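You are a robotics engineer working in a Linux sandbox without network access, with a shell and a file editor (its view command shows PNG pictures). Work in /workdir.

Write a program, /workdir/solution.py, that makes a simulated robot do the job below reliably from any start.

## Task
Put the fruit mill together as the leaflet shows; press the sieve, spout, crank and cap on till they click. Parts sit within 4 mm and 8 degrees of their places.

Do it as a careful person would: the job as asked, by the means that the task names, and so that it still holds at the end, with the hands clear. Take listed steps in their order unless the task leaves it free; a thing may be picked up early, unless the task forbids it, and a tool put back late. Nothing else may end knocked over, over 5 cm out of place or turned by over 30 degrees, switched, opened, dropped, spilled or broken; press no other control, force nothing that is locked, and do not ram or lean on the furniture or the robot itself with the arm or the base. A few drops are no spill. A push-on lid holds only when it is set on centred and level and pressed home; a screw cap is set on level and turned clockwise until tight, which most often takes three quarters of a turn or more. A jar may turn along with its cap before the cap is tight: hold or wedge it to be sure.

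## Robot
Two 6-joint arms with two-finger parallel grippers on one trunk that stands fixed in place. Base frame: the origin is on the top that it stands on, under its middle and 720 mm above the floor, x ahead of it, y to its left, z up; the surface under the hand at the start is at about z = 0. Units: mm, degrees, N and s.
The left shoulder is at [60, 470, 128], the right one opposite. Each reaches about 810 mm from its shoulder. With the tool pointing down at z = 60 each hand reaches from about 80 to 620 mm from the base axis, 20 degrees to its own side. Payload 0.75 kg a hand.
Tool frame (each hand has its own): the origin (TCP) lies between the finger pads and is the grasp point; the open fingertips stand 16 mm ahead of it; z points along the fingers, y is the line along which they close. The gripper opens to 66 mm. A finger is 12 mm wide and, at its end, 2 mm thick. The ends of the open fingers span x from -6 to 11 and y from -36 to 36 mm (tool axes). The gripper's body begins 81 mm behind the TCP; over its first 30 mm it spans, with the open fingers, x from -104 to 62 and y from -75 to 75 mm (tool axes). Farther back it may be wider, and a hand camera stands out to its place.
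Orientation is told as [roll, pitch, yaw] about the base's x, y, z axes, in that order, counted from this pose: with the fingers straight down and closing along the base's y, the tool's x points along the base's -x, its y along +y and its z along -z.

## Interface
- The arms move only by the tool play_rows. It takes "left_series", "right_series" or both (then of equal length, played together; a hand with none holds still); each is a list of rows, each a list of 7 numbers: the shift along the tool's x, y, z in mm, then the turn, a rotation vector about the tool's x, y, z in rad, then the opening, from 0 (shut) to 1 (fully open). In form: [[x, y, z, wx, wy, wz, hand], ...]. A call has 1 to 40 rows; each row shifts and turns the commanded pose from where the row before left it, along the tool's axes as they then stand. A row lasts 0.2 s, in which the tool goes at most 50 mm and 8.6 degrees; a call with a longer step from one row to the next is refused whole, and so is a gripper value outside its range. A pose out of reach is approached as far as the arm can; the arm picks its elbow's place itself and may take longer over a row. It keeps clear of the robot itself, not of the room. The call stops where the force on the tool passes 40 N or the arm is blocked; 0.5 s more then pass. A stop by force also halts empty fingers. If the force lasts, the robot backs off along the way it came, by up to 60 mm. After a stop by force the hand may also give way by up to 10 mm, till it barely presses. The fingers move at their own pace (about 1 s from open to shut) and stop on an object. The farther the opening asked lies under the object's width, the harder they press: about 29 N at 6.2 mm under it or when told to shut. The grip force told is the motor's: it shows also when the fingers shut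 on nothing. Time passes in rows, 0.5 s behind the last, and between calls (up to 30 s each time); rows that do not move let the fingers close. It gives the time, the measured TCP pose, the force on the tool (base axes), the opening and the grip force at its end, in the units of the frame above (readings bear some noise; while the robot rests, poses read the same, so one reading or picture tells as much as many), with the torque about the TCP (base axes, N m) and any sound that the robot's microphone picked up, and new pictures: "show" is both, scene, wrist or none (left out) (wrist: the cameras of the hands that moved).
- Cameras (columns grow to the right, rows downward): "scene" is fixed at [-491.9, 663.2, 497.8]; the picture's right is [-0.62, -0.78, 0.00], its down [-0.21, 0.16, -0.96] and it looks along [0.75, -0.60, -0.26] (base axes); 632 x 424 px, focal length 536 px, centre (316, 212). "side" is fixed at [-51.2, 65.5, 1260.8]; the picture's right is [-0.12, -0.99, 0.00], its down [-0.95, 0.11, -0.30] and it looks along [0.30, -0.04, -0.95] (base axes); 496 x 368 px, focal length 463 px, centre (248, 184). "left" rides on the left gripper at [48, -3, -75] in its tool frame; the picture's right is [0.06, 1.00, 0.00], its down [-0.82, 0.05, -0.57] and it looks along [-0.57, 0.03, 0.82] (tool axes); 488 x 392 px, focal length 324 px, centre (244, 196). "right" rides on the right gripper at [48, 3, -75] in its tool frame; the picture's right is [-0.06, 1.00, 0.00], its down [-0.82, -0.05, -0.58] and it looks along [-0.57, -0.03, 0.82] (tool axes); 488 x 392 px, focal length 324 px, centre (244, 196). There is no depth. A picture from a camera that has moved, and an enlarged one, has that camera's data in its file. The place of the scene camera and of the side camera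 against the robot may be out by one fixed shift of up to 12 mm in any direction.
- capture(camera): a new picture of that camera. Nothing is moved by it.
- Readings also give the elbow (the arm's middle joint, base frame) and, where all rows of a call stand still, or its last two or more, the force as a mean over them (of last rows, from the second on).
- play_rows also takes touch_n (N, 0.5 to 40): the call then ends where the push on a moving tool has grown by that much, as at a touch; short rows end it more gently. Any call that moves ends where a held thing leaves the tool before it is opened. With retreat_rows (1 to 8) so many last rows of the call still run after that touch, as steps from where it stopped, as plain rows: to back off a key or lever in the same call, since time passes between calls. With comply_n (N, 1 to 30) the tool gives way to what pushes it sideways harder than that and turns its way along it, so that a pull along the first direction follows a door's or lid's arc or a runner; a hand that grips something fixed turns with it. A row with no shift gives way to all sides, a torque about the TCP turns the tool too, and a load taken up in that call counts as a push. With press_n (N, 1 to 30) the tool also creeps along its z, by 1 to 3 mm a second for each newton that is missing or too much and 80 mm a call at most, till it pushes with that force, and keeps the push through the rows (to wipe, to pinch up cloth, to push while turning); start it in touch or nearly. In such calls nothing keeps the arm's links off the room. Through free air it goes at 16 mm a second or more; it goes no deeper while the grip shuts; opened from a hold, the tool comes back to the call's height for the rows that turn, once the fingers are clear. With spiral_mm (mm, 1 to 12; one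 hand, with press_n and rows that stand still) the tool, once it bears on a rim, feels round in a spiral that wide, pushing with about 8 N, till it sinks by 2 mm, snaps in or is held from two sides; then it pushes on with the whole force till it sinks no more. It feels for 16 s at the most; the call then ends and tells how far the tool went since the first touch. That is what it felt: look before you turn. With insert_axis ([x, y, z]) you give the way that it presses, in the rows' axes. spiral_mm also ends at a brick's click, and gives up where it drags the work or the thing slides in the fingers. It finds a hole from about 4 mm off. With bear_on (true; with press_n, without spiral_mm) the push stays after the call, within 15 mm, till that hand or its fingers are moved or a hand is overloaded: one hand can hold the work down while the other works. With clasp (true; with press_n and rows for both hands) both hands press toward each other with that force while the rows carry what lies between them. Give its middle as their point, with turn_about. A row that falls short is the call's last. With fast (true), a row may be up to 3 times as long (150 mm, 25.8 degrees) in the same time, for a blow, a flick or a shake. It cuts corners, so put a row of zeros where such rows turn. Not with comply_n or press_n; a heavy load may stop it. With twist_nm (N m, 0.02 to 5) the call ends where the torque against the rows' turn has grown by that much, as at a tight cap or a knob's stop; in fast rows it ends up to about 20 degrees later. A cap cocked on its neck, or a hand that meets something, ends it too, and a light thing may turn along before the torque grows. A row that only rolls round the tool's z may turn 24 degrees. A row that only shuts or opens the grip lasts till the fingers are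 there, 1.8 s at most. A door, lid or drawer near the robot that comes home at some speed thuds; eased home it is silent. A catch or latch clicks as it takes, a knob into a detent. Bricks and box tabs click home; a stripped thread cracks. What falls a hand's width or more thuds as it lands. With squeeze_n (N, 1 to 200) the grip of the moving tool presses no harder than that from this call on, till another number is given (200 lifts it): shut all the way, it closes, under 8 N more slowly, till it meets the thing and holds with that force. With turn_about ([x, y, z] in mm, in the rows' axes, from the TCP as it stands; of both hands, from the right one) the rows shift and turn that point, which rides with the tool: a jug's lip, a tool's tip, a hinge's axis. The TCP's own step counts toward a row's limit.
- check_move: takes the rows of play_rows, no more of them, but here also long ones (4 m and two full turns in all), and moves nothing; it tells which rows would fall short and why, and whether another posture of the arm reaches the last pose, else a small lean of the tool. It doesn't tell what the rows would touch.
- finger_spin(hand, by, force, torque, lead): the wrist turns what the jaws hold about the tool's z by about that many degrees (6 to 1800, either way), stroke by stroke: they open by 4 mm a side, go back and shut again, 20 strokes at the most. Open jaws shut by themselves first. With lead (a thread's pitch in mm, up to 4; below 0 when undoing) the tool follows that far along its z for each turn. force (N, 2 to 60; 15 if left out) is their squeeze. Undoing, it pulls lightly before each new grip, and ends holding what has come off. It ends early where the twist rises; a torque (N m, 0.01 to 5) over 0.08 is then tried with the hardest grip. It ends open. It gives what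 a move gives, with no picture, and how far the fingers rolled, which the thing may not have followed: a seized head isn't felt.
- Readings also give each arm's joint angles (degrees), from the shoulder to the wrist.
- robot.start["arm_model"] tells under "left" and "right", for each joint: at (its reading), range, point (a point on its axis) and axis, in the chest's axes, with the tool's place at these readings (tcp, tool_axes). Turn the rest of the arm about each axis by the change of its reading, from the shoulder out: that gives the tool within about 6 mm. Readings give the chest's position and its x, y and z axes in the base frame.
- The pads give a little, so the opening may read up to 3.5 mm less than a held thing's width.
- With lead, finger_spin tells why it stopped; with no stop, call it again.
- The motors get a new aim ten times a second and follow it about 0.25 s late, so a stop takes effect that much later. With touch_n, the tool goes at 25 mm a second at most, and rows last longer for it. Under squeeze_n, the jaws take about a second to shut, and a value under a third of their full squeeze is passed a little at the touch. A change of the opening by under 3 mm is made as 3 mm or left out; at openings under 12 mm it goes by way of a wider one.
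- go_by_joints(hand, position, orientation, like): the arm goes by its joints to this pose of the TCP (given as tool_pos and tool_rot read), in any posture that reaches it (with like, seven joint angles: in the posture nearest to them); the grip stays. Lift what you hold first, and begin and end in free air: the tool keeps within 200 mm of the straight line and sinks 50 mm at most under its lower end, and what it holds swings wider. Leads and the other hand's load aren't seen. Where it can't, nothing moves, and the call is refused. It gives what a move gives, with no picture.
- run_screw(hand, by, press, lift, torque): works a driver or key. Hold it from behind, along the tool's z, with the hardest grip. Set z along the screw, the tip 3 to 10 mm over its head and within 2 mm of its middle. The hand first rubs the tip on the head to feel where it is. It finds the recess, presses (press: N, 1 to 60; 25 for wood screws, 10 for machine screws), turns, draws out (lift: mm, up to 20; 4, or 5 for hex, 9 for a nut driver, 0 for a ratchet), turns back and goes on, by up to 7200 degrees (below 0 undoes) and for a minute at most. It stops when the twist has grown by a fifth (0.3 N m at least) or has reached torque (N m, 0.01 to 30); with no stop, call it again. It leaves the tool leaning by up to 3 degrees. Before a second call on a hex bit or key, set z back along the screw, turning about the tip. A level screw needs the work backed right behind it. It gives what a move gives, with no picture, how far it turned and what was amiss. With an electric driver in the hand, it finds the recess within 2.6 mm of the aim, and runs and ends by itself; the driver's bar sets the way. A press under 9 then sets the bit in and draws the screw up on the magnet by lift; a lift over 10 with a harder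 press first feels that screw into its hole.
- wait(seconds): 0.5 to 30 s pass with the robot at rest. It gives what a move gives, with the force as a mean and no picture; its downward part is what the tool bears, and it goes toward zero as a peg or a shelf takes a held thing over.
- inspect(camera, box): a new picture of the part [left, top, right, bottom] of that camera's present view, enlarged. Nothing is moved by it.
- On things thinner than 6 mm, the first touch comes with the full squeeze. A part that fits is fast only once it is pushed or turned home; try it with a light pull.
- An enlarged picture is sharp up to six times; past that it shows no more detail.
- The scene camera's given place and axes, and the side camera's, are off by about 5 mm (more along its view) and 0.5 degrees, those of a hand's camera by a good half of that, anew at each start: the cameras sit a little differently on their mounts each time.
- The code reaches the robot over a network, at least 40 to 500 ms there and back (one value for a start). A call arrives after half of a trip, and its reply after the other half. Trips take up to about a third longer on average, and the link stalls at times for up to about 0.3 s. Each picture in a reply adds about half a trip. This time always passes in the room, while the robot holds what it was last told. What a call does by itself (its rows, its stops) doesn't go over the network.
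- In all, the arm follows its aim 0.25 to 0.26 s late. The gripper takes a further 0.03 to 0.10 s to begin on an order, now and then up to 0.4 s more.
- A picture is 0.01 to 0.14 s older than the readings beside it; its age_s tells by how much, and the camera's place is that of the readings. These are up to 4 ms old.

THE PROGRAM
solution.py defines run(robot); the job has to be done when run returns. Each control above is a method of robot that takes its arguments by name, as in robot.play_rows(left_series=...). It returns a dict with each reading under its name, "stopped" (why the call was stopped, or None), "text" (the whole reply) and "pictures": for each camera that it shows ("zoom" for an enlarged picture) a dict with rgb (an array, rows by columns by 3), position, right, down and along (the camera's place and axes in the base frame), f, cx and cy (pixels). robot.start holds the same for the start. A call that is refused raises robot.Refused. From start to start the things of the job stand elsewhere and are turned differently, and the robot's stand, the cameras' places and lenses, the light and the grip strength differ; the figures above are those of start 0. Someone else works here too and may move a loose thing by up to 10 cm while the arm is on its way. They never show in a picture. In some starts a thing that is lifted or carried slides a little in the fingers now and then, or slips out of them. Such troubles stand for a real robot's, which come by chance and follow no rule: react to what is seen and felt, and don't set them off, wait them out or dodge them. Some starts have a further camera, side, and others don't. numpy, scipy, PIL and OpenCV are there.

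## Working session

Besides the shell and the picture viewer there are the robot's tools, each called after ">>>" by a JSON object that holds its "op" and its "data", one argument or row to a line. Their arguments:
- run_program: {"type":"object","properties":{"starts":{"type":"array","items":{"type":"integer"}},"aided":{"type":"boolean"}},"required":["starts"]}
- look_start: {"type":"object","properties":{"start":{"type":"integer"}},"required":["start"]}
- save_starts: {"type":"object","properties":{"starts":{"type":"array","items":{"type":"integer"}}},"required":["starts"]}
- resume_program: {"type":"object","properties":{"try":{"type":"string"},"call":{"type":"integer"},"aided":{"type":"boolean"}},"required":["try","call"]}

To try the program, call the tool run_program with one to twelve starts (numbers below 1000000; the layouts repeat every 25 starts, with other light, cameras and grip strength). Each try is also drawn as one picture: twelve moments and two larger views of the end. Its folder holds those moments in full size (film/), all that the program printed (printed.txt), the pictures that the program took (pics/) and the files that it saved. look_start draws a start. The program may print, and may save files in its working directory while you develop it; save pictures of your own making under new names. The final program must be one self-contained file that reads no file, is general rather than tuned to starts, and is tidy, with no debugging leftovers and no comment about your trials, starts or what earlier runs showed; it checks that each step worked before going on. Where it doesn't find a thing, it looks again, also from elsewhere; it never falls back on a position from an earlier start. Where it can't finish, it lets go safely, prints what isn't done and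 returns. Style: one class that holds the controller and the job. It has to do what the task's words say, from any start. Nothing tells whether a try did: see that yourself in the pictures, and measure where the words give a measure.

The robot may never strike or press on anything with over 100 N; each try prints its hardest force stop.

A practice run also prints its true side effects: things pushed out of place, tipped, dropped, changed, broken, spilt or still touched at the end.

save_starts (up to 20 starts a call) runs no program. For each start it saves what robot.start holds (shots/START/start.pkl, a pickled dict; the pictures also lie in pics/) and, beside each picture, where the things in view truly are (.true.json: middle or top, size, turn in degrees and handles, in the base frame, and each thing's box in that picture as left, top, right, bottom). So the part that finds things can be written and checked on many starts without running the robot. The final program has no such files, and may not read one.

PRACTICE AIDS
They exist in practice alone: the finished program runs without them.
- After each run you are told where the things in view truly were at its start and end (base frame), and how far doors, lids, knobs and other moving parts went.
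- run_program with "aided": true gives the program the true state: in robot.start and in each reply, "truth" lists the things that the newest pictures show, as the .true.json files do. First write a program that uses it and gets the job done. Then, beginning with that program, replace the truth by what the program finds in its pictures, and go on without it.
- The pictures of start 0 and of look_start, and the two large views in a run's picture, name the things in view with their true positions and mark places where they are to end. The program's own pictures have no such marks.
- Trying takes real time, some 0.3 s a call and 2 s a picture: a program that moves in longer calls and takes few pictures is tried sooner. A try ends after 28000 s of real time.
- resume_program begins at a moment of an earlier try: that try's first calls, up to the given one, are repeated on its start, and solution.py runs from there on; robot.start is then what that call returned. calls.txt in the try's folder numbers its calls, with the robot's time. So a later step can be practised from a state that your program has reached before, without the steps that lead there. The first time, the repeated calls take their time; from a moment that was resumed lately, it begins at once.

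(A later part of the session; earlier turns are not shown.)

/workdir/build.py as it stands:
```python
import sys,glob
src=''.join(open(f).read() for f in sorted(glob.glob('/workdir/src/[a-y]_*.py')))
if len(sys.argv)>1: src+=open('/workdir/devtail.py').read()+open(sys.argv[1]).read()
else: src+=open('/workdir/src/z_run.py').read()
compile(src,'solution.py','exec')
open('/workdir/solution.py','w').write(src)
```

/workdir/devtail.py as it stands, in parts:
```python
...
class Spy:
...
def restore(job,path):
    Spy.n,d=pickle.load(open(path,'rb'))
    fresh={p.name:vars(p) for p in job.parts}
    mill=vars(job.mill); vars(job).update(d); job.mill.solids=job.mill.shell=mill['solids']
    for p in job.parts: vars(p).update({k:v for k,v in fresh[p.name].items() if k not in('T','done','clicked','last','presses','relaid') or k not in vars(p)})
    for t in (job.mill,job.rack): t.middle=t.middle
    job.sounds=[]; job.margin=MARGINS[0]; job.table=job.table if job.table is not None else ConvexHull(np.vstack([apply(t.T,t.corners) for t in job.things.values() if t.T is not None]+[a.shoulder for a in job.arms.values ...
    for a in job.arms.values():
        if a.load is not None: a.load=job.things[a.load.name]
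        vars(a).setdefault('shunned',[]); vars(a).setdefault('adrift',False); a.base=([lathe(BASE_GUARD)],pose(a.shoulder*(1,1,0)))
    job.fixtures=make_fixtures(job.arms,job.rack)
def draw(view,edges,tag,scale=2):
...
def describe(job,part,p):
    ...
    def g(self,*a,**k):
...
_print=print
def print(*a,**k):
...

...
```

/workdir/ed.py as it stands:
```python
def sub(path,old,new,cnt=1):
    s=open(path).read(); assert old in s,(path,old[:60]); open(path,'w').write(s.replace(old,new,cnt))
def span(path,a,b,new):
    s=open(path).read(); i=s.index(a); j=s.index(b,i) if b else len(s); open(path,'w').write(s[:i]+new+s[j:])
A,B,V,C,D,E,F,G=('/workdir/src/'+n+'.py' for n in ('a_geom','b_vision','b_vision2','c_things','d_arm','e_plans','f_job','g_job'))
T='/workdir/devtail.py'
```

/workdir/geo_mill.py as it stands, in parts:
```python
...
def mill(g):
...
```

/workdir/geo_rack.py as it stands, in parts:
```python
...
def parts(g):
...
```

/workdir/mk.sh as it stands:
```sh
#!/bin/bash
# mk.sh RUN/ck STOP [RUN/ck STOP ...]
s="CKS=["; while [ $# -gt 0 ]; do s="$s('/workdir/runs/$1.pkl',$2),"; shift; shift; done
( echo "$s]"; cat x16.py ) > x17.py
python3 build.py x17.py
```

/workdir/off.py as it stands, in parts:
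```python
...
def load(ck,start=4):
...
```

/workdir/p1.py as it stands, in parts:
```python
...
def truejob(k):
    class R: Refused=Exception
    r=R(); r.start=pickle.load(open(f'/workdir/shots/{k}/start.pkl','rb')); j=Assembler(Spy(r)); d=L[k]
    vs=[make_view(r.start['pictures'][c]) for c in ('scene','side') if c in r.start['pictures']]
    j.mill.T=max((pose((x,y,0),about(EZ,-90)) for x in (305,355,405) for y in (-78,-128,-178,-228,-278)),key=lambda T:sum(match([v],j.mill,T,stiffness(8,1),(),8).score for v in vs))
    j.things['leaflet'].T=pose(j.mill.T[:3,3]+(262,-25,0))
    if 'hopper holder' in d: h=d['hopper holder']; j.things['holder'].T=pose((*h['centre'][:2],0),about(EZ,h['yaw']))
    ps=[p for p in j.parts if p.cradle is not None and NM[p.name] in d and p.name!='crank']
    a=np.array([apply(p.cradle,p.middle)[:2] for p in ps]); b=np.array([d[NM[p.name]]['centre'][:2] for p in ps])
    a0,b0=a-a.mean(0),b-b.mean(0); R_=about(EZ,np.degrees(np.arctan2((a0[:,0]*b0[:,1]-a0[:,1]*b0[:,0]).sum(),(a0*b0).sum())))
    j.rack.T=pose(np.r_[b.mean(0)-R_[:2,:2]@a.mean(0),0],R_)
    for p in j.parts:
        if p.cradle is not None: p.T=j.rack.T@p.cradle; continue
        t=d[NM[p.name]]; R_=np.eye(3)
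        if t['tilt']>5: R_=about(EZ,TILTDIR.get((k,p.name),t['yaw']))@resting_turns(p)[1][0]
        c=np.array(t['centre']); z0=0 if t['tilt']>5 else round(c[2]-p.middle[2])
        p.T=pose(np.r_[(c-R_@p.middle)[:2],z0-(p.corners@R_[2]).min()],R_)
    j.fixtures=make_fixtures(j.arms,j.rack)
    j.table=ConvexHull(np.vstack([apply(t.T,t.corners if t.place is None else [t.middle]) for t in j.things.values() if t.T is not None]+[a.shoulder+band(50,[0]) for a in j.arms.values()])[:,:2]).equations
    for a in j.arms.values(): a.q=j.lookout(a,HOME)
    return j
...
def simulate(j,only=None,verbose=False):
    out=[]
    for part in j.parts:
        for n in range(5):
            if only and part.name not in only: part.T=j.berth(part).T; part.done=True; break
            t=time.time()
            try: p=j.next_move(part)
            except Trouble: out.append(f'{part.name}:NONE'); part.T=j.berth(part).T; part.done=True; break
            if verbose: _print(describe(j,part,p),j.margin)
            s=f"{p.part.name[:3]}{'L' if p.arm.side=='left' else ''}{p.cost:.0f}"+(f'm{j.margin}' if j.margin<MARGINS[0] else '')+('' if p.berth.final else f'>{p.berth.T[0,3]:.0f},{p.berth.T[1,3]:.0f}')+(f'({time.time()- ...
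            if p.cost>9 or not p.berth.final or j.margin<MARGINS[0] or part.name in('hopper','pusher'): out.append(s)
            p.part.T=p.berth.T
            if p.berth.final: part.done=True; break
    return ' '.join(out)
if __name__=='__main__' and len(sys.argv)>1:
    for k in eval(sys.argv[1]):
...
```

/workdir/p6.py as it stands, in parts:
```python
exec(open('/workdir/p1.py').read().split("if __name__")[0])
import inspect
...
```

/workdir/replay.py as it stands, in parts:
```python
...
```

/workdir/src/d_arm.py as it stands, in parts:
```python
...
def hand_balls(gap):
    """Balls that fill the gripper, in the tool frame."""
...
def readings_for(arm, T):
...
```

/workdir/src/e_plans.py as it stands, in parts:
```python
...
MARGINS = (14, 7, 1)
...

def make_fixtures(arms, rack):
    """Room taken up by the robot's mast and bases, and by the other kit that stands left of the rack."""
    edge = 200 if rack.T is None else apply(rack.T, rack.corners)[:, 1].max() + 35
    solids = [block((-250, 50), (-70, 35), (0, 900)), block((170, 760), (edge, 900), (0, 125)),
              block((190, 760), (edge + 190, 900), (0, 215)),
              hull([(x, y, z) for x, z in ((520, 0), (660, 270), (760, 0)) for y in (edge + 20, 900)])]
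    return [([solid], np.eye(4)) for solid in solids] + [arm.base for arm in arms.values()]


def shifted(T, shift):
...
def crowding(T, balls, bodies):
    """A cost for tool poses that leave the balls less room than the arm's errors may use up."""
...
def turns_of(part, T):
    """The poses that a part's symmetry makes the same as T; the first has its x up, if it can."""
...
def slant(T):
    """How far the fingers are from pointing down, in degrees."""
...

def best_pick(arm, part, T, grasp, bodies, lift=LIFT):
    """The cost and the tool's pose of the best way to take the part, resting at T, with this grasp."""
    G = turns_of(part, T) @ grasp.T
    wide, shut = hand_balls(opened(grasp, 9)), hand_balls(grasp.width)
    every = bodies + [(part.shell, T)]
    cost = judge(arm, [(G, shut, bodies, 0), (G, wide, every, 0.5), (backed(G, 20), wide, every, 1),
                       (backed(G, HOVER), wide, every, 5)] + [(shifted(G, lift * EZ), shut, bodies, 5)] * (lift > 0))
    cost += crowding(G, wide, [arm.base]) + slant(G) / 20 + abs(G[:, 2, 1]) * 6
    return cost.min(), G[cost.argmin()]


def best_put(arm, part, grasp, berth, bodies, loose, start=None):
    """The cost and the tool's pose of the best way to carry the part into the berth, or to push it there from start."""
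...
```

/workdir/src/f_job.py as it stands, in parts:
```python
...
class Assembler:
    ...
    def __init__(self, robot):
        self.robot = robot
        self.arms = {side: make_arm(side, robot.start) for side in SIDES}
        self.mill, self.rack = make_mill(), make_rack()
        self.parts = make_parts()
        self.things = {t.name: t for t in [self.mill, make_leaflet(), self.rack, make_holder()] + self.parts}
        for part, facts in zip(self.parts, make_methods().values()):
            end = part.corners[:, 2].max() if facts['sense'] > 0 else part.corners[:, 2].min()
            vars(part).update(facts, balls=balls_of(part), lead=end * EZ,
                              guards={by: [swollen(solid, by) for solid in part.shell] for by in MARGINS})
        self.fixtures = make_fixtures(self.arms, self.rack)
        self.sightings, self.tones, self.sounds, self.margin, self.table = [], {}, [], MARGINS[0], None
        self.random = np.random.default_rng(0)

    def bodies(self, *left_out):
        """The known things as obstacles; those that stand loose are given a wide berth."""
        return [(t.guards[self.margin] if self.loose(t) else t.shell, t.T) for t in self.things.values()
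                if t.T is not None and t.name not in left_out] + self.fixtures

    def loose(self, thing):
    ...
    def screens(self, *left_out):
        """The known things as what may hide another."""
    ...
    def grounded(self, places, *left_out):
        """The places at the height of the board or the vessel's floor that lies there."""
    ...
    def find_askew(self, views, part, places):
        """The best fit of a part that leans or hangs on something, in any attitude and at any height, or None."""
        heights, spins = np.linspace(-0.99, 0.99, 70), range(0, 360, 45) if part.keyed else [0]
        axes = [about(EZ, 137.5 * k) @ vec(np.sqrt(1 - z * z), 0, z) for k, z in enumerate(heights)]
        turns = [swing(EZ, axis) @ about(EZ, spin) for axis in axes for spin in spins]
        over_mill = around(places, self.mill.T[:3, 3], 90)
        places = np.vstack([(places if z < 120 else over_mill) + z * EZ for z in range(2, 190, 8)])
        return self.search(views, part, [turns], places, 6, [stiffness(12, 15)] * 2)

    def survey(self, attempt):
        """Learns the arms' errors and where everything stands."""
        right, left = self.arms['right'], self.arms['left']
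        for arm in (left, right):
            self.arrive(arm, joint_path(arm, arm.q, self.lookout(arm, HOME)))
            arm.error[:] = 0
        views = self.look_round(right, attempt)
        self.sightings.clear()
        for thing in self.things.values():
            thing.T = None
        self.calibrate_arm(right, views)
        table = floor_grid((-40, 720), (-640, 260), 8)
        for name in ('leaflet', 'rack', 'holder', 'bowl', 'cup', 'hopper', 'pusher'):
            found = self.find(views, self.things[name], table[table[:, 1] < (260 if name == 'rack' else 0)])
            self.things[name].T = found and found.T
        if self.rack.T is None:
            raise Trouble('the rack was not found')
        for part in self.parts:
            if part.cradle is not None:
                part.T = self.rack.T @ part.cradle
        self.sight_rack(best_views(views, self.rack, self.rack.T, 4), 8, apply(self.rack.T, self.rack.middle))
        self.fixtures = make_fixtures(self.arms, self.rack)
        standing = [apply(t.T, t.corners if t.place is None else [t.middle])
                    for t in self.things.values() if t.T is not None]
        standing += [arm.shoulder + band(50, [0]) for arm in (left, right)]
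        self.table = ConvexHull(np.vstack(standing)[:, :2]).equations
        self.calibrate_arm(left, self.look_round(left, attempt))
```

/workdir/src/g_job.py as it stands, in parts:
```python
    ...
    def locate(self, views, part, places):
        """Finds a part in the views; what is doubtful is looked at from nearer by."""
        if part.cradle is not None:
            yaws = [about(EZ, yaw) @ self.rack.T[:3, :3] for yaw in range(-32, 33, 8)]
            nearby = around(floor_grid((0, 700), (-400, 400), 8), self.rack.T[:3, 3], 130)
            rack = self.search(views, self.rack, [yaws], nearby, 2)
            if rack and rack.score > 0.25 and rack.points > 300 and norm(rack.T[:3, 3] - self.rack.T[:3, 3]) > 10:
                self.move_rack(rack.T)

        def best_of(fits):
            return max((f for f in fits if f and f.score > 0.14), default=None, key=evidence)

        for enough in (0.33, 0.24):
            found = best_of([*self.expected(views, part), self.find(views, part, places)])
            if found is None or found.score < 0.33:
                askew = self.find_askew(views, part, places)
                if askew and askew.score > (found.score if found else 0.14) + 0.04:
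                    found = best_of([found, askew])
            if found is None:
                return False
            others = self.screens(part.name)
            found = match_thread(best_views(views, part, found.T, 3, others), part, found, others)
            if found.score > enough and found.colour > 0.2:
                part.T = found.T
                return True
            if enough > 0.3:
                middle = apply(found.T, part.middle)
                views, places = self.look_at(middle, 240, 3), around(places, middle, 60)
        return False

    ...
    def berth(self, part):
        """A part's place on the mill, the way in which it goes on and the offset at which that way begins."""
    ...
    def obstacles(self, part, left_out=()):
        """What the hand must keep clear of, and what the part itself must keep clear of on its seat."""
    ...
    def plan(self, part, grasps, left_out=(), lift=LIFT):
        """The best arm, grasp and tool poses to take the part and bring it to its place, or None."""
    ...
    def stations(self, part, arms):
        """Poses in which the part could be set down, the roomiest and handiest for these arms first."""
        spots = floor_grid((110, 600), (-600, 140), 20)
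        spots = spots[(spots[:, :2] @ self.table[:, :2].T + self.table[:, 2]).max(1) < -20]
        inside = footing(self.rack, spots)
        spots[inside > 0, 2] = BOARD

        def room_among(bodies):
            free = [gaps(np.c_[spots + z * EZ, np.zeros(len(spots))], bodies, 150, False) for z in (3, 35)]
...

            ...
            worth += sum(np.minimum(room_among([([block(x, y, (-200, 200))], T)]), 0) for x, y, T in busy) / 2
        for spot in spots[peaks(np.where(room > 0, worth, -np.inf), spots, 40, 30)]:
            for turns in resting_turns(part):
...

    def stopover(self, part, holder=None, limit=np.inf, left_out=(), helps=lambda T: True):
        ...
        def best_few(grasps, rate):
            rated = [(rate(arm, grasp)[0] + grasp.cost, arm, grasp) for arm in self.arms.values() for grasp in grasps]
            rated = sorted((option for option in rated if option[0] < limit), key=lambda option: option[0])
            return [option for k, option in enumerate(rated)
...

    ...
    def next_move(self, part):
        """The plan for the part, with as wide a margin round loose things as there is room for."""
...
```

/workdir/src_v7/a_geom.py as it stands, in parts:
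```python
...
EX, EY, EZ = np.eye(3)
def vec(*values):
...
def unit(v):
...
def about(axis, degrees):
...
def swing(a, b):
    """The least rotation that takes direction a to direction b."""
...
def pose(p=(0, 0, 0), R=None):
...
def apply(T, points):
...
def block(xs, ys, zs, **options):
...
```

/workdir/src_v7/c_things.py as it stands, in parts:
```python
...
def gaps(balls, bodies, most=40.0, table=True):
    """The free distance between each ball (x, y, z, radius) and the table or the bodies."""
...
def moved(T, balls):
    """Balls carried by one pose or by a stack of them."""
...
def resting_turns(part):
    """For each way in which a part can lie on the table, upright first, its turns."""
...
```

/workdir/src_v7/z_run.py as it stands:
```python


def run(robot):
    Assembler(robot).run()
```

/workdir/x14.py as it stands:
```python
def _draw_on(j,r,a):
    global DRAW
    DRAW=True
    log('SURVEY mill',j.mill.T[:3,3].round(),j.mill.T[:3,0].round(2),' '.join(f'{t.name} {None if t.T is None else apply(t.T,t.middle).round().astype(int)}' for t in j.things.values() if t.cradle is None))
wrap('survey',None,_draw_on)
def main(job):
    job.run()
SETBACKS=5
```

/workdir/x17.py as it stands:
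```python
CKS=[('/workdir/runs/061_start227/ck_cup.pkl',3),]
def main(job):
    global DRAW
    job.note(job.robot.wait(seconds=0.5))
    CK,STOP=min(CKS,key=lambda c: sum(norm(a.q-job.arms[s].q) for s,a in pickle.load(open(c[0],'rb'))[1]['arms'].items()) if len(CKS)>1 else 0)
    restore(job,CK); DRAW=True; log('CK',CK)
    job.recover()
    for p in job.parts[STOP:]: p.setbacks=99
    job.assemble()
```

```bash
cd /workdir; grep -n "def make_rack" -A22 src/c_things.py | cut -d- -f2-; grep -n "'seal'" -B1 -A3 src/c_things.py | cut -d- -f2-; cat > t58.py <<'EOF'
exec(open('/workdir/off.py').read())
for run in sorted(glob.glob('/workdir/runs/06[89]_start*')):
    n=int(run.split('start')[-1]); j=load(run+'/ck_auger.pkl',n); seal=j.things['seal']; p=j.plan(seal,seal.grasps); G=seal.T@p.pick
    B=moved(G,hand_balls(30)); g=gaps(B,[(j.rack.shell,j.rack.T)])
    _print(n,p.arm.side,G[:3,2].round(2),G[:3,1].round(2),'lowest',(B[:,2]-B[:,3]).min().round(1),'gap',g.min().round(1),'contact',apply(G,p.grasp.contact).round(1)[2],seal.T[2,3].round(1),np.degrees(p.arm.error[:6]).round(1))
EOF
python3 t58.py; python3 - <<'EOF'
import cv2,glob
fs=sorted(glob.glob('/workdir/runs/069_start260/o_016[03]_*.jpg')); print(fs)
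import numpy as np
ims=[cv2.imread(f)[::-1,::-1] for f in fs if '163' in f]
cv2.imwrite('/workdir/pics/m.png',np.hstack([i[250:784,150:830] for i in ims]))
EOF
```

```text
57:def make_rack():
    cradles = [(-42.3, -33.5, -127.5, 15.3, 31.7), (13, 20.8, -127.5, 15.3, 31.7), (-93.5, -84.7, -47.5, 19.4, 17),
               (-18.1, -10.3, -47.5, 13.4, 33.3), (36, 53.6, -47.5, 14.9, 29.7), (-25, -15.4, 27.5, 13, 34.2),
               (-34.9, -25.1, 107.5, 12.1, 33.9), (73.2, 82.8, 112.3, 12.2, 33.8), (27.1, 63, 47.4, 12.1, 34.1),
               (-81, -70.8, 42.5, 18.9, 18.2)]
    solids = [block((-105, 105), (-152.5, 152.5), (0, BOARD), fillet=1.0, spacing=5.3)]
    solids += [block((x0, x1), (y - half, y + half), (5, top), weight=0.5, spacing=3.3)
               for x0, x1, y, half, top in cradles]
    wood = np.vstack([patch((-90, -30, 30, 90), (-92, 0, 140), BOARD), patch((-90, 10, 90), (75,), BOARD)])
    bare = np.vstack([patch((-122, 122), (-120, -60, 0, 60, 120), 0), patch((-70, 0, 70), (-172, 172), 0)])
    return make_thing('rack', solids, dict(wood=wood, bare=bare, white=patch((-30, 0, 30, 60), [-127.5], 40),
                                           red=patch((42, 56), [-47.5], 40), steel=patch((-80, -50), [-47.5], 40)))


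def make_holder():
    solids = [block((-44.8, 44.8), (-79.6, 79.6), (0, BOARD), fillet=1.0),
              ring_on_board(22, 16.3, 21.4, 0, 35.5), ring_on_board(17, 12, 21.4, 0, -50)]
    bare = np.vstack([patch((-60, 60), (-60, 0, 60), 0), patch((-25, 25), (-95, 95), 0)])
    return make_thing('holder', solids, dict(wood=patch((-32, 0, 32), (-68, -22, 10, 68), BOARD), bare=bare))


def make_leaflet():
    sheet = hull([(x + back, y, z) for x, z in ((-96.8, 4.8), (54.4, 265)) for y in (-210.6, 210.6)
                   shell=[lathe(shaft + [(16.7, 72), (6, 137.5), (0, 137.5)])]),
112:        make_thing('seal', [sleeve(27.8, 24.3, 0, 5.9)], dict(rust=band(26, [3], 14)), place=on_axis(34.9),
                   cradle=in_rack(-78.1, 42.5)),
        make_thing('sieve', [lathe([(24.9, 0), (27.9, 0), (27.9, 13.8), (21.5, 13.8, 0.5), (13.1, 72.8, 0.5),
                                    (15.9, 72.8), (15.9, 76), (12.5, 76, 0.5), (12.5, 88.4), (5.1, 88.4), (5.1, 76, 0),
249 right [ 0.05  0.52 -0.86] [-0.97 -0.19 -0.17] lowest 29.1 gap 11.8 contact 37.6 39.1 [ 0.9  0.  -0.1 -0.7 -1.2 -2.2]
253 right [ 0.15  0.5  -0.85] [-0.98 -0.01 -0.17] lowest 30.6 gap 11.8 contact 39.1 40.6 [ 1.2  0.1  0.4 -3.8  1.2  3. ]
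254 right [ 0.04  0.5  -0.87] [-1.    0.09 -0.  ] lowest 32.1 gap 14.4 contact 37.9 39.4 [ 0.1 -0.1  0.4 -2.  -0.3  1. ]
255 right [-0.13  0.48 -0.87] [-0.97 -0.26  0.  ] lowest 32.2 gap 14.5 contact 38.0 39.5 [-0.8 -0.2  0.3  1.4  0.7 -0.2]
256 right [ 0.09  0.64 -0.76] [-0.98 -0.06 -0.17] lowest 25.8 gap 11.2 contact 34.6 36.4 [-1.9 -0.3  0.2  3.9  0.2 -1. ]
257 right [-0.06  0.5  -0.87] [-0.99 -0.11  0.  ] lowest 32.7 gap 14.5 contact 38.6 40.1 [ 0.7  0.3 -0.1 -1.  -1.2 -2.2]
258 right [-0.02  0.5  -0.86] [-1.   -0.05  0.  ] lowest 32.4 gap 14.5 contact 38.3 39.8 [-0.3  0.1  0.1 -0.3  1.1 -1.8]
259 right [ 0.11  0.51 -0.85] [-0.98 -0.07 -0.17] lowest 30.7 gap 11.8 contact 39.3 40.8 [ 0.9  0.3 -0.  -3.5  0.9 -0.4]
260 right [ 0.28  0.51 -0.81] [-0.94 -0.03 -0.34] lowest 27.0 gap 9.4 contact 38.0 39.4 [-0.3  0.1 -0.1 -0.7  0.8  0.8]
261 right [ 0.03  0.64 -0.77] [-1.    0.05 -0.  ] lowest 32.9 gap 13.7 contact 39.0 40.9 [ 0.9  0.1  0.2 -3.7  1.   0.8]
262 right [-0.02  0.5  -0.86] [-1.   -0.03  0.  ] lowest 32.5 gap 14.4 contact 38.3 39.9 [-0.5  0.1 -0.1  1.2 -1.3  0.1]
263 right [ 0.05  0.64 -0.76] [-1.    0.08  0.  ] lowest 32.2 gap 13.8 contact 38.3 40.3 [ 1.1  0.4 -0.  -2.5 -0.5  0. ]
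['/workdir/runs/069_start260/o_0160_loaded.jpg', '/workdir/runs/069_start260/o_0160_seal.jpg', '/workdir/runs/069_start260/o_0163_loaded.jpg', '/workdir/runs/069_start260/o_0163_seal.jpg']
```

View /workdir/pics/m.png

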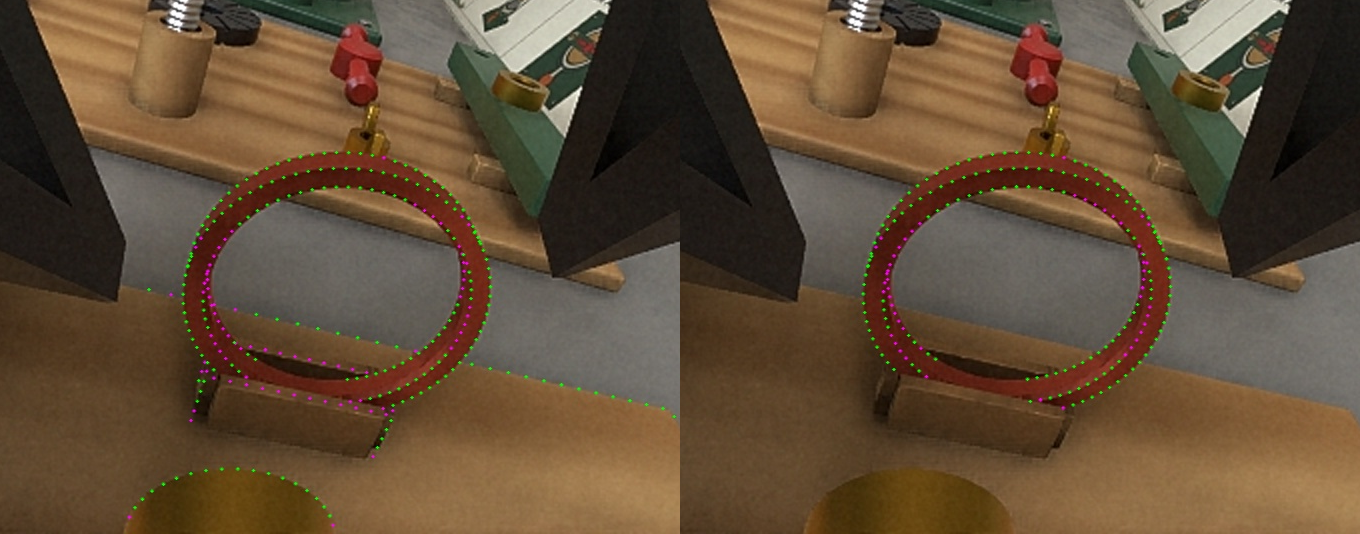

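```bash
cd /workdir; grep -v "match\|tint" runs/046_start110/log.txt | sed -n '/checkpoint auger/,/TROUBLE/p' | cut -c1-150;  grep -v "match\|tint" runs/058_start221/log.txt | sed -n '/checkpoint auger/,/TROUBLE/p' | cut -c1-150 | head -8; cat > t57.py <<'EOF'
exec(open('/workdir/off.py').read())
j=load('/workdir/runs/069_start260/ck_trouble176.pkl',10); seal=j.things['seal']
def fx(tight):
    f=make_fixtures(j.arms,j.rack)
    if tight:
        x,y=j.mill.T[:2,3]; f[1]=([block((170,760),(y+350,900),(0,55)),block((x-50,x+10),(y+355,y+415),(0,135))],np.eye(4))
    return f
c,z=(362,164,9),(0,.2,.98)
R=swing(EZ,unit(vec(*z))); seal.T=pose(vec(*c)-R@seal.middle,R)
for tight in (0,1):
    j.fixtures=fx(tight); bodies,loose=j.obstacles(seal)
    for a in j.arms.values():
        _print(tight,a.side,'pick',[round(float(best_pick(a,seal,seal.T,g,bodies)[0]),1) for g in seal.grasps+seal.rescues])
for a in j.arms.values(): _print(a.side,'put',[round(float(best_put(a,seal,g,j.berth(seal),bodies,loose)[0]),1) for g in seal.grasps])
_print([g.cost for g in seal.grasps+seal.rescues])
judge=dbg
for g in seal.rescues[:4]: best_pick(j.arms['left'],seal,seal.T,g,bodies)
EOF
python3 t57.py
```

```text
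[169] checkpoint auger
[169] seal: right cost 8.3 g0.0 w55.6 d4.0 pick z[ 0.3  0.5 -0.8] x[ 0.2 -0.9 -0.5] put z[ 0.   0.5 -0.9] x[-0.  -0.9 -0.5]
[170]   grip 66.0 -> 66.0 0.0
[175]   approach 3.2/0.6 2.0/0.5 0.9/0.2
[177]   approach 0.6/-0.0
[178] REPLY stopped in row 6 (right hand): the held thing left the tool; the commanded pose is now the measured one stopped in row 6 (right hand): the
[178]   grip 0 -> 33.3 12.4
[181] TROUBLE the seal is not in the fingers
[181] checkpoint auger
[181] seal: right cost 7.3 g0.0 w55.6 d4.0 pick z[ 0.1  0.5 -0.9] x[ 0.1 -0.9 -0.5] put z[ 0.   0.5 -0.9] x[-0.  -0.9 -0.5]
[182]   grip 66.0 -> 65.8 0.0
[186]   approach 5.4/5.9 0.1/-1.3
[192]   approach 1.6/-0.2 2.8/0.4 1.7/-0.7 1.1/0.4 0.7/0.2
[193]   grip 0 -> 25.1 9.8
[198] REPLY None heard: thud
[200] DROP seal from [ 441. -122.  169.] truth [491.0, -88.0, 3.0] 180
0 right pick [inf, inf, inf, inf, inf, inf, inf, inf, inf, inf, inf, inf, inf, inf, inf, inf, inf, inf, inf, inf, inf, inf, inf, inf]
0 left pick [inf, inf, inf, inf, inf, inf, inf, inf, inf, inf, inf, inf, inf, inf, inf, inf, inf, inf, inf, inf, 2.4, 1.4, inf, inf]
1 right pick [inf, inf, inf, inf, inf, inf, inf, inf, inf, inf, inf, inf, inf, inf, inf, inf, inf, inf, inf, inf, inf, inf, inf, inf]
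1 left pick [inf, inf, inf, inf, inf, inf, inf, 7.9, inf, inf, 2.9, 3.3, 1.7, 1.7, 0.8, inf, 0.4, 0.8, 2.6, 0.9, 2.4, 1.4, inf, inf]
right put [4.3, 4.5, 5.0, 5.0, 3.4, 3.8, 5.7, 5.5, 2.4, 2.9, 3.8, 3.5, 4.5, 10.9]
left put [inf, inf, inf, inf, inf, inf, inf, inf, inf, inf, inf, inf, inf, inf]
[np.float64(0.0), np.float64(8.0), np.float64(1.25), np.float64(9.25), np.float64(1.25), np.float64(9.25), np.float64(2.5), np.float64(10.5), np.float64(2.5), np.float64(10.5), np.float64(5.0), np.float64(13.0), 6.25, 6.25, 12.0, 12.0, 14.5, 14.5, 14.5, 14.5, np.float64(17.0), np.float64(25.0), 17.0, 17.0]
     left [ 4.8  4.3 10.7  6.4  6.7] [388.  194.8 175.8  36. ] 116 [-39.  23. 100. -10.  51.  55.]
     left [-2.5 -3.  -3.5  0.3  1.5] [376.8 222.7 120.1  14. ] 109 [-44.  18. 103.  -9.  53. -11.]
     left [ 6.3  5.8 13.4 16.2 16.8] [401.9 157.7  14.6   2.3] 24 [-46.  31.  86.   8.  70.  39.]
     left [ 3.   3.2 12.3 27.6 22. ] [380.4 149.4  10.    0.9] 6 [ -50.   26.   94.   15.   60. -120.]
```

```bash
cd /workdir; cat > t57.py <<'EOF'
exec(open('/workdir/off.py').read())
j=load('/workdir/runs/069_start260/ck_trouble176.pkl',10); seal=j.things['seal']
c,z=(362,164,9),(0,.2,.98)
R=swing(EZ,unit(vec(*z))); seal.T=pose(vec(*c)-R@seal.middle,R); j.margin=1
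bodies,loose=j.obstacles(seal); Lf,Rt=j.arms['left'],j.arms['right']
m=lambda a,T,gs: ' '.join('%.0f'%best_pick(a,seal,T,g,bodies)[0] for g in gs).replace('inf','-')
for k,T in zip(range(44),j.stations(seal,(Lf,Rt))):
    _print(T[:3,3].round(),T[2,2].round(),'L',m(Lf,T,seal.rescues),'| R',m(Rt,T,seal.grasps))
EOF
python3 t57.py
```

```text
[130. -80.   0.] 1.0 L - - - - - - - - - - | R - - - - - - - - - - - 6 6 6
[ 130. -120.    0.] 1.0 L - - - - - - - - - - | R - - - - - - - - - - 6 6 6 6
[130. -40.   0.] 1.0 L - - - - - - - - - - | R - - - - - - - - - - 6 6 6 6
[ 230. -120.    0.] 1.0 L - - - - - - - - - - | R - - - - - - - - - - - 8 6 7
[130.   0.   0.] 1.0 L - - - - - - - - - - | R - - - - - - - - - - 6 6 7 7
[130.  40.   0.] 1.0 L - - - - - - - - - - | R - - - - - - - - - - 6 6 7 8
[130.  80.   0.] 1.0 L - - - - - - - - - - | R - - - - - - - - - - 9 7 8 8
[ 470. -120.    0.] 1.0 L - - - - - - - - - - | R - - - - - - - - - - - 8 6 6
[ 230. -320.    0.] 1.0 L - - - - - - - - - - | R - - - - - - - - - - 6 6 6 6
[ 190. -120.    0.] 1.0 L - - - - - - - - - - | R - - - - - - - - - - - 6 6 6
[ 470. -160.    0.] 1.0 L - - - - - - - - - - | R - - - - - - - - - - - - - 8
[130. 120.   0.] 1.0 L 7 - - - - - - - - - | R - - - - - - - - - - 9 7 9 9
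[ 190. -340.    0.] 1.0 L - - - - - - - - - - | R - - - - - - - - - - 6 6 6 6
[ 230. -360.    0.] 1.0 L - - - - - - - - - - | R - - - - - - - - - - 6 6 6 6
[ 110. -160.    0.] 1.0 L - - - - - - - - - - | R - - - - - - - - - - 10 - - -
[ 270. -400.    0.] 1.0 L - - - - - - - - - - | R - - - - - - - - - - 6 6 6 6
[ 230. -400.    0.] 1.0 L - - - - - - - - - - | R - - - - - - - - - - 6 6 6 6
[ 250. -160.    0.] 1.0 L - - - - - - - - - - | R - - - - - - - - - - 13 6 6 7
[ 470. -300.    0.] 1.0 L - - - - - - - - - - | R - - - - - - - - - - 6 6 6 6
[ 110. -300.    0.] 1.0 L - - - - - - - - - - | R - - - - - - - - - - - - - -
[ 270. -440.    0.] 1.0 L - - - - - - - - - - | R - - - - - - - - - - 6 6 6 6
[ 150. -320.    0.] 1.0 L - - - - - - - - - - | R - - - - - - - - - - 8 9 - -
[250. -20.   7.] 1.0 L 1 1 6 6 6 7 - - - - | R - - - - - - - - - - - 11 7 5
[ 470. -340.    0.] 1.0 L - - - - - - - - - - | R - - - - - - - - - - 6 6 6 6
[ 270. -480.    0.] 1.0 L - - - - - - - - - - | R - - - - - - - - - - 6 6 6 6
[ 250. -280.    0.] 1.0 L - - - - - - - - - - | R - - - - - - - - - - 6 6 6 6
[ 270. -100.    0.] 1.0 L 9 10 - - - - - - - - | R - - - - - - - - - - - - - 8
[450.  20.   7.] 1.0 L 3 3 - - 6 9 - - - - | R - - - - - - - - - - - - - -
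[ 230. -440.    0.] 1.0 L - - - - - - - - - - | R - - - - - - - - - - 6 6 6 6
[ 110. -260.    0.] 1.0 L - - - - - - - - - - | R - - - - - - - - - - - - - -
```

```bash
cd /workdir; python3 - <<'EOF'
from ed import *
sub(E,'''    cost += crowding(G, wide, [arm.base]) + slant(G) / 20 + abs(G[:, 2, 1]) * 6
''','''    lopsided = abs(G[:, 2, 1])
    cost += crowding(G, wide, [arm.base]) + slant(G) / 20 + 6 * lopsided
    if grasp.soft:
        cost[lopsided > 0.22] = np.inf
''')
sub(E,'''    """The cost and the tool's pose of the best way to take the part, resting at T, with this grasp."""
''','''    """The cost and the tool's pose of the best way to take the part, resting at T, with this grasp.

    A soft part is only taken with the fingers side by side, lest it bulge askew and wedge in its cradle."""
''')
sub(E,'''def best_pick(''','''def clears_table(part, grasp):
    """Whether the hand stays above the table in some pose in which the part rests there."""
    poses = [pose(-EZ * (part.corners @ turns[0][2]).min(), turns[0]) for turns in resting_turns(part)]
    G = np.vstack([turns_of(part, T) for T in poses]) @ grasp.T
    return gaps(moved(G, hand_balls(grasp.width)), []).min(-1).max() > 0


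def best_pick(''')
sub(G,'''            rated = [(rate(arm, grasp)[0] + grasp.cost, arm, grasp) for arm in self.arms.values() for grasp in grasps]
''','''            grasps = [grasp for grasp in grasps if clears_table(part, grasp)]
            rated = [(rate(arm, grasp)[0] + grasp.cost, arm, grasp) for arm in self.arms.values() for grasp in grasps]
''')
sub(G,'''spots, 40, 30)]:''','''spots, 40, 50)]:''')
span(E,'def make_fixtures','    solids = [block((-250','''def make_fixtures(arms, edge):
    """Room taken up by the robot's mast and bases, and by the other kit, which stands left of y = edge."""
''')
sub(F,'''        self.fixtures = make_fixtures(self.arms, self.rack)
        self.sightings''','''        self.fixtures = dict.fromkeys(MARGINS, make_fixtures(self.arms, 200))
        self.sightings''')
sub(F,'''not in left_out] + self.fixtures
''','''not in left_out] + self.fixtures[self.margin]
''')
sub(F,'''        self.fixtures = make_fixtures(self.arms, self.rack)
''','''        self.fence_off()
''')
sub(F,'''    def survey(self, attempt):''','''    def fence_off(self):
        """Keeps the hands out of all that lies left of the rack; where room is short, only out of the other kit."""
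        edge = apply(self.rack.T, self.rack.corners)[:, 1].max() + 35
        self.fixtures = dict.fromkeys(MARGINS, make_fixtures(self.arms, max(edge, self.mill.T[1, 3] + 350)))
        self.fixtures[MARGINS[0]] = make_fixtures(self.arms, edge)

    def survey(self, attempt):''')
sub(T,'job.fixtures=make_fixtures(job.arms,job.rack)','job.fence_off()')
sub('/workdir/p1.py','j.fixtures=make_fixtures(j.arms,j.rack)','j.fence_off()')
EOF
grep -n "def resting_turns" -A16 src/c_things.py | cut -d- -f2-; python3 build.py x14.py; cat > t57.py <<'EOF'
exec(open('/workdir/off.py').read())
j=load('/workdir/runs/069_start260/ck_trouble176.pkl',10); seal=j.things['seal']
for p in j.parts: _print(p.name,''.join('+-'[not clears_table(p,g)] for g in p.grasps),''.join('+-'[not clears_table(p,g)] for g in p.rescues))
for c,z in (((356,158,7),(-.01,-.2,-.98)),((366,160,5),(0,.06,1)),((362,164,9),(0,.2,.98)),((368,161,3),(0,.06,1)),((380,190,3),(0,0,1)),((430,185,3),(0,0,1))):
    R=swing(EZ,unit(vec(*z))); seal.T=pose(vec(*c)-R@seal.middle,R); seal.relaid=0; t=time.time()
    try: p=j.next_move(seal); _print(c,describe(j,seal,p),j.margin,round(time.time()-t))
    except Trouble as e: _print(c,e,round(time.time()-t))
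j=load('/workdir/runs/069_start260/ck_auger.pkl',10); seal=j.things['seal']; p=j.next_move(seal); _print(describe(j,seal,p),(seal.T@p.pick)[:3,1],np.degrees(readings_for(p.arm,seal.T@p.pick)))
EOF
python3 t57.py
```

```text
210:def resting_turns(part):
    """For each way in which a part can lie on the table, upright first, its turns."""
    corners = part.corners - balls_of(part)[:, :3].mean(0)
    planes = ConvexHull(corners).equations
    ways = []
    for normal, height in zip(planes[:, :3], -planes[:, 3]):
        tipped = unit(band(np.tan(np.radians(20)), [1], 8) @ swing(EZ, normal).T)
        balanced = (planes[:, :3] @ normal * height + planes[:, 3]).max() < 0.05
        if balanced and (corners @ tipped.T).max(0).min() > 0.99 * height:
            down = vec(np.hypot(*normal[:2]), 0, normal[2]) if part.round else normal
            if all(angle(down, other) > 10 for other in ways + [-part.sense * EZ] * part.reversible):
                ways.append(down)
    return [[about(EZ, yaw) @ swing(down, -EZ)
             for yaw in ([0] if part.round and abs(down[2]) > 0.99 else range(0, 360, 15))]
            for down in sorted(ways, key=lambda down: down[2])]
bowl ++++++++++ 
cup ++++++++++++++++++ ++++++++
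auger +++++++-++ ++++
seal ----------++++ ++-++-----
sieve ++++++++++++++++++++ ++++++
spout ++++++++++++++++++++ ++++++
collar ++++++++++++++++++++++++++++++++++++++++++++++++++++++++ 
crank ++++++++++++++++++++ ++++++++++++++++++++++++
cap ++++++++++++++++++++++++++++++++++++++++++ ++++++++++++
hopper ++++++++++ ++++++++++
pusher ++++++++++ ++++++++++
(356, 158, 7) the seal cannot be taken where it lies 8
(366, 160, 5) seal: left cost 38.5 g14.5 w3.5 d2.5 pick z[ 0.   0.3 -1. ] x[-0.  -1.  -0.3] put z[-0.3  0.  -0.9] x[ 0.9  0.  -0.3] STATION [250. -20.   7.] z[0. 0. 1.] 14 1
(362, 164, 9) seal: left cost 22.6 g6.2 w55.6 d4.0 pick z[ 0.2  0.3 -0.9] x[-0.3 -0.9 -0.3] put z[-0.4 -0.2 -0.9] x[ 0.8  0.4 -0.5] STATION [130.  40.   0.] z[0. 0. 1.] 7 6
(368, 161, 3) the seal cannot be taken where it lies 10
(380, 190, 3) seal: left cost 24.0 g6.2 w55.6 d4.0 pick z[ 0.1  0.5 -0.9] x[-0.2 -0.9 -0.5] put z[-0.4 -0.2 -0.9] x[ 0.8  0.4 -0.5] STATION [130.  40.   0.] z[0. 0. 1.] 7 5
(430, 185, 3) seal: left cost 24.0 g6.2 w55.6 d4.0 pick z[ 0.2  0.5 -0.9] x[-0.3 -0.8 -0.5] put z[-0.4 -0.2 -0.9] x[ 0.8  0.4 -0.5] STATION [130.  40.   0.] z[0. 0. 1.] 7 5
seal: right cost 9.0 g0.0 w55.6 d4.0 pick z[ 0.1  0.5 -0.9] x[ 0.1 -0.9 -0.5] put z[ 0.   0.5 -0.9] x[-0.  -0.9 -0.5] [-0.98 -0.03 -0.17] [ 58.09  52.45  45.82  12.04  51.31 -42.2 ]
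```

```bash
cd /workdir; python3 - <<'EOF'
from ed import *
sub(F,'''        turns = [swing(EZ, axis) @ about(EZ, spin) for axis in axes for spin in spins]
''','''        turns = [swing(EZ, axis) @ about(EZ, spin) for axis in axes for spin in spins
                 if not (part.reversible and axis[2] * part.sense > 0)]
''')
sub(G,'''                part.T = found.T
                return True
''','''                part.T = shifted(found.T, -EZ * min(apply(found.T, part.corners)[:, 2].min(), 0))
                return True
''')
EOF
./mk.sh 069_start260/ck_trouble168 4; cat x16.py; sed -n 166,170p runs/069_start260/calls.txt
```

```text
def main(job):
    global DRAW
    job.note(job.robot.wait(seconds=0.5))
    CK,STOP=min(CKS,key=lambda c: sum(norm(a.q-job.arms[s].q) for s,a in pickle.load(open(c[0],'rb'))[1]['arms'].items()) if len(CKS)>1 else 0)
    restore(job,CK); DRAW=True; log('CK',CK)
    job.recover()
    for p in job.parts[STOP:]: p.setbacks=99
    job.assemble()
166 429.9 s capture
167 433.3 s play_rows
168 433.6 s capture
169 436.5 s play_rows
170 443.8 s play_rows
```

>>> {"op": "resume_program", "data": {
  "try": "069_start260",
  "call": 168
}}

```text
start 260: the program ran to its end; ended at 634 s after 66 calls; force stops 0; side effects: none; picture: runs/070_start260/film.png
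truly, at the start (base frame, mm): pulp bowl middle [206.0, -398.0, 24.0], turned 50.0 degrees; peel cup middle [196.0, -149.0, 26.0], turned 138.0 degrees; auger middle [226.0, 42.0, 40.0], turned -94.0 degrees; mill seal middle [393.0, 122.0, 40.0], turned -11.0 degrees; brass collar middle [380.0, 67.0, 40.0], turned -122.0 degrees; hopper middle [395.0, -381.0, 34.0], turned -55.0 degrees; pusher middle [430.0, -236.0, 49.0], turned -6.0 degrees; cone sieve middle [304.0, 95.0, 40.0], turned 91.0 degrees; peel spout middle [308.0, -6.0, 40.0], turned 90.0 degrees; crank middle [435.0, -5.0, 41.0], turned 2.0 degrees; crank cap middle [460.0, 80.0, 40.0], turned 96.0 degrees; spindle middle [335.0, 257.0, 65.0], turned -90.0 degrees; drain disc middle [330.0, 372.0, 13.0], turned -90.0 degrees; press handle middle [415.0, 362.0, 17.0], turned -90.0 degrees; washer middle [245.0, 317.0, 19.0], turned -90.0 degrees; parts board middle [367.0, 322.0, 20.0], turned -90.0 degrees
truly, at the end (base frame, mm): pulp bowl middle [355.0, -216.0, 32.0], turned 141.0 degrees; peel cup middle [355.0, -293.0, 34.0], turned -172.0 degrees; auger middle [355.0, -155.0, 104.0], turned -36.0 degrees; mill seal middle [355.0, -168.0, 104.0], turned 2.0 degrees; brass collar middle [385.0, 70.0, 40.0], turned -95.0 degrees; hopper middle [190.0, -217.0, 37.0], turned -157.0 degrees; pusher middle [430.0, -236.0, 49.0], turned -6.0 degrees; cone sieve middle [309.0, 99.0, 40.0], turned 91.0 degrees; peel spout middle [312.0, -1.0, 40.0], turned 91.0 degrees; crank middle [439.0, -2.0, 41.0], turned 1.0 degrees; crank cap middle [464.0, 82.0, 40.0], turned -89.0 degrees; hopper holder middle [425.0, -455.0, 11.0], turned -90.0 degrees; leaflet middle [626.0, -177.0, 133.0], turned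 -90.0 degrees; drying rack middle [358.0, 50.0, 17.0], turned -89.0 degrees; spindle middle [335.0, 257.0, 65.0], turned -90.0 degrees; drain disc middle [330.0, 372.0, 13.0], turned -90.0 degrees
calls 233 real 116
```

```bash
cd /workdir; python3 build.py x14.py; cat > p7.py <<'EOF'
exec(open('/workdir/p1.py').read().split("if __name__")[0])
rnd=np.random.default_rng(int(sys.argv[1])); names=sys.argv[3:] or ['auger','seal','sieve','spout','collar','crank','cap']; t00=time.time(); n=0
while time.time()-t00<float(sys.argv[2]):
    k=int(rnd.integers(25)); j=truejob(k); name=names[n%len(names)]; n+=1; part=j.things[name]
    for p in j.parts[:j.parts.index(part)]: p.T=j.berth(p).T; p.done=True
    b=j.berth(part); A=apply(part.T,part.middle); B=apply(shifted(b.T,b.entry),part.middle); part.T=None
    for tr in range(200):
        spot=(A+(B-A)*rnd.uniform(0,1)+rnd.normal(0,45,3))*(1,1,0); ways=resting_turns(part); w=rnd.integers(len(ways)); R=ways[w][rnd.integers(len(ways[w]))]
        spot=j.grounded(spot[None],name)[0]; T=pose(spot-EZ*(part.corners@R[2]).min()-vec(1,1,0)*(R@part.middle),R)
        if gaps(moved(T,part.balls),j.screens(name),40,False).min()>-0.5: break
    part.T=T; out=[]; t=time.time(); res='LOOP'
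    for s in range(5):
        try: p=j.next_move(part)
        except Trouble: res='NONE'; break
        out.append(f'{p.part.name[:3]}{p.arm.side[0]}{p.cost:.0f}'); p.part.T=p.berth.T
        if p.berth.final: res='ok'; break
    _print(res,name,k,(spot-j.mill.T[:3,3]).round().astype(int),'way',w,R[:,2].round(1),*out,f'{time.time()-t:.0f}s',flush=True)
EOF
(python3 p7.py 1 480 > a0.out 2>&1 & python3 p7.py 2 480 > a1.out 2>&1; wait); cat a0.out a1.out | awk '{c[$2" "$1]++} END{for(k in c) print k,c[k]}' | sort | tr '\n' ';'; echo; cat a0.out a1.out | grep -v "^ok" | sort -k2,2
```

```text
 ~~~~~~~~~~~~~^^^^^^ 2;"/workdir/p7.py", File 2;(most Traceback 2;The ValueError: 2;p for 2;
                      ~~~~~~~~~~~~~^^^^^^
                      ~~~~~~~~~~~~~^^^^^^
  File "/workdir/p7.py", line 5, in <module>
  File "/workdir/p7.py", line 5, in <module>
Traceback (most recent call last):
Traceback (most recent call last):
ValueError: The truth value of an array with more than one element is ambiguous. Use a.any() or a.all()
ValueError: The truth value of an array with more than one element is ambiguous. Use a.any() or a.all()
    for p in j.parts[:j.parts.index(part)]: p.T=j.berth(p).T; p.done=True
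    for p in j.parts[:j.parts.index(part)]: p.T=j.berth(p).T; p.done=True
```

```bash
cd /workdir; sed -i 's/j.parts\[:j.parts.index(part)\]/j.parts[:[p.name for p in j.parts].index(name)]/' p7.py; (python3 p7.py 1 480 > a0.out 2>&1 & python3 p7.py 2 480 > a1.out 2>&1; wait); cat a0.out a1.out | awk '{c[$2" "$1]++} END{for(k in c) print k,c[k]}' | sort | tr '\n' ';'; echo; cat a0.out a1.out | grep -v "^ok" | sort -k2,2
```

```text
auger NONE 1;auger ok 23;cap NONE 7;cap ok 16;collar NONE 7;collar ok 17;crank NONE 11;crank ok 13;seal NONE 1;seal ok 23;sieve NONE 2;sieve ok 22;spout NONE 1;spout ok 23;
NONE auger 4 [-209  145    0] way 0 [-0.9 -0.5 -0. ] 18s
NONE cap 1 [35 82  0] way 0 [0. 0. 1.] 18s
NONE cap 16 [ -7 249   7] way 1 [-0.5 -0.9  0. ] 8s
NONE cap 19 [ 55 132   7] way 1 [-0.5 -0.9  0. ] 16s
NONE cap 19 [-2 81  7] way 1 [ 0.5 -0.9  0. ] 19s
NONE cap 23 [ 39 109   7] way 1 [0.5 0.9 0. ] 8s
NONE cap 4 [-19  92   7] way 1 [-0.9 -0.5  0. ] 19s
NONE cap 6 [ 21 194   7] way 1 [1.  0.3 0. ] 9s
NONE collar 10 [ 17 220   7] way 0 [-1.  0.  0.] 20s
NONE collar 11 [ 71 175   7] way 0 [ 0.3 -1.   0. ] 19s
NONE collar 12 [-88 141   7] way 0 [-0.3 -1.   0. ] 9s
NONE collar 17 [-27 208   7] way 0 [ 1.  -0.3  0. ] 8s
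NONE collar 4 [ 26 275   7] way 0 [-1.  0.  0.] 47s
NONE collar 4 [-60 117   7] way 0 [-1.  -0.3  0. ] 44s
NONE collar 9 [ 72 120   7] way 0 [ 0.9 -0.5  0. ] 18s
NONE crank 10 [ 40 121   7] way 3 [-1.   0.3  0. ] 10s
NONE crank 10 [ 73 146   7] way 2 [0.7 0.7 0. ] 12s
NONE crank 11 [-18 128   7] way 0 [ 0.1 -0.6  0.8] 5s
NONE crank 2 [-33 174   7] way 3 [-0.3  1.   0. ] 5s
NONE crank 2 [-57 119   7] way 1 [-0.2 -0.6  0.8] 5s
NONE crank 21 [ 36 163   7] way 2 [0.9 0.5 0. ] 5s
NONE crank 21 [ 65 211   7] way 2 [0.5 0.9 0. ] 5s
NONE crank 21 [102 191   7] way 1 [ 0.6 -0.2  0.8] 5s
NONE crank 22 [ 39 136   7] way 2 [0.5 0.9 0. ] 5s
NONE crank 23 [  6 116   7] way 3 [-1. -0.  0.] 5s
NONE crank 9 [-52  68   0] way 4 [ 0.1 -0.  -1. ] 12s
NONE seal 2 [-23 357   0] way 0 [0. 0. 1.] 4s
NONE sieve 19 [  88 -107    0] way 0 [0. 0. 1.] hopr5 hopr4 hopr4 32s
NONE sieve 4 [-46  44   7] way 1 [-0.9 -0.5 -0.2] 25s
NONE spout 14 [-51 -33   7] way 1 [-0.3 -1.   0. ] 8s
```

```bash
cd /workdir; grep -H "not in the fingers\|held thing left" runs/0[3-6]*/printed.txt runs/0[3-6]*/log.txt 2>/dev/null | grep -v "seal" | sed 's/runs\///; s/; the commanded.*//' | cut -c1-110 | awk -F/ '!s[$1]++' | head -30; ls -d runs/0[3-6]*_start* | wc -l; grep -n "'collar'\|'crank'\|'cap'\|'spout'\|^KNOB" -A2 src/c_things.py | cut -c1-140
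```

```text
032_start4/printed.txt:[475] the hopper is not in the fingers
035_start4/printed.txt:[438] the cap is not in the fingers
037_start101/printed.txt:[55] the hopper is not in the fingers
038_start101/printed.txt:[393] the crank is not in the fingers
054_start218/printed.txt:the right arm was stopped: stopped in row 21 (right hand): the held thing left the to
057_start214/printed.txt:[312] the crank is not in the fingers
058_start217/printed.txt:[120] the auger is not in the fingers
058_start219/printed.txt:[81] the bowl is not in the fingers
058_start220/printed.txt:[98] the cup is not in the fingers
058_start221/printed.txt:[61] the bowl is not in the fingers
058_start222/printed.txt:[100] the cup is not in the fingers
058_start223/printed.txt:[59] the bowl is not in the fingers
039_start103/log.txt:[202] REPLY stopped in row 7 (right hand): the held thing left the tool
039_start106/log.txt:[194] REPLY stopped in row 9 (right hand): the held thing left the tool
042_start106/log.txt:[194] REPLY stopped in row 10 (right hand): the held thing left the tool
046_start110/log.txt:[178] REPLY stopped in row 6 (right hand): the held thing left the tool
140
7:KNOB = 65.2 * EX
8-LEVEL = about(EY, 90)
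9-CRADLED = np.array([[0, 0, 1], [-1, 0, 0], [0, -1, 0.0]])
--
118:        make_thing('spout', [lathe([(13, 0), (15.6, 0), (15.6, 21.9, 0.4), (11.7, 36), (9.1, 36), (13, 21.9, 0),
119-                                    (13, 0)])],
120-                   dict(red=band(10, (5, 28), 4)), place=on_axis(117.2), cradle=in_rack(31.9, -47.5)),
121:        make_thing('collar', [sleeve(11.7, 6.4, 0, 12.2)], dict(brass=band(8.5, [6])), place=on_axis(-40.4),
122-                   cradle=in_rack(-26.2, 27.5)),
123:        make_thing('crank', [sleeve(11, 5.4, 0, 14.1), block((8, 66.7), (-6.8, 6.8), (1, 7), fillet=0.5, spacing=2.7),
124-                             lathe([(0, -48.3), (7.8, -48.3, 0.6), (10.8, -45.3, 0.6), (10.8, -1.4, 0.6),
125-                                    (7.8, 1.6, 0.6), (0, 1.6)], pose(KNOB))],
--
128:        make_thing('cap', [lathe([(0, 0), (8.7, 0, 0.6), (10.6, 1.9, 0.6), (10.6, 17.8), (5.3, 17.8), (5.3, 5, 0),
129-                                  (0, 5)])],
130-                   dict(black=band(6, (5, 13), 4)), place=on_axis(-72.3), cradle=in_rack(-38.9, 107.5)),
```

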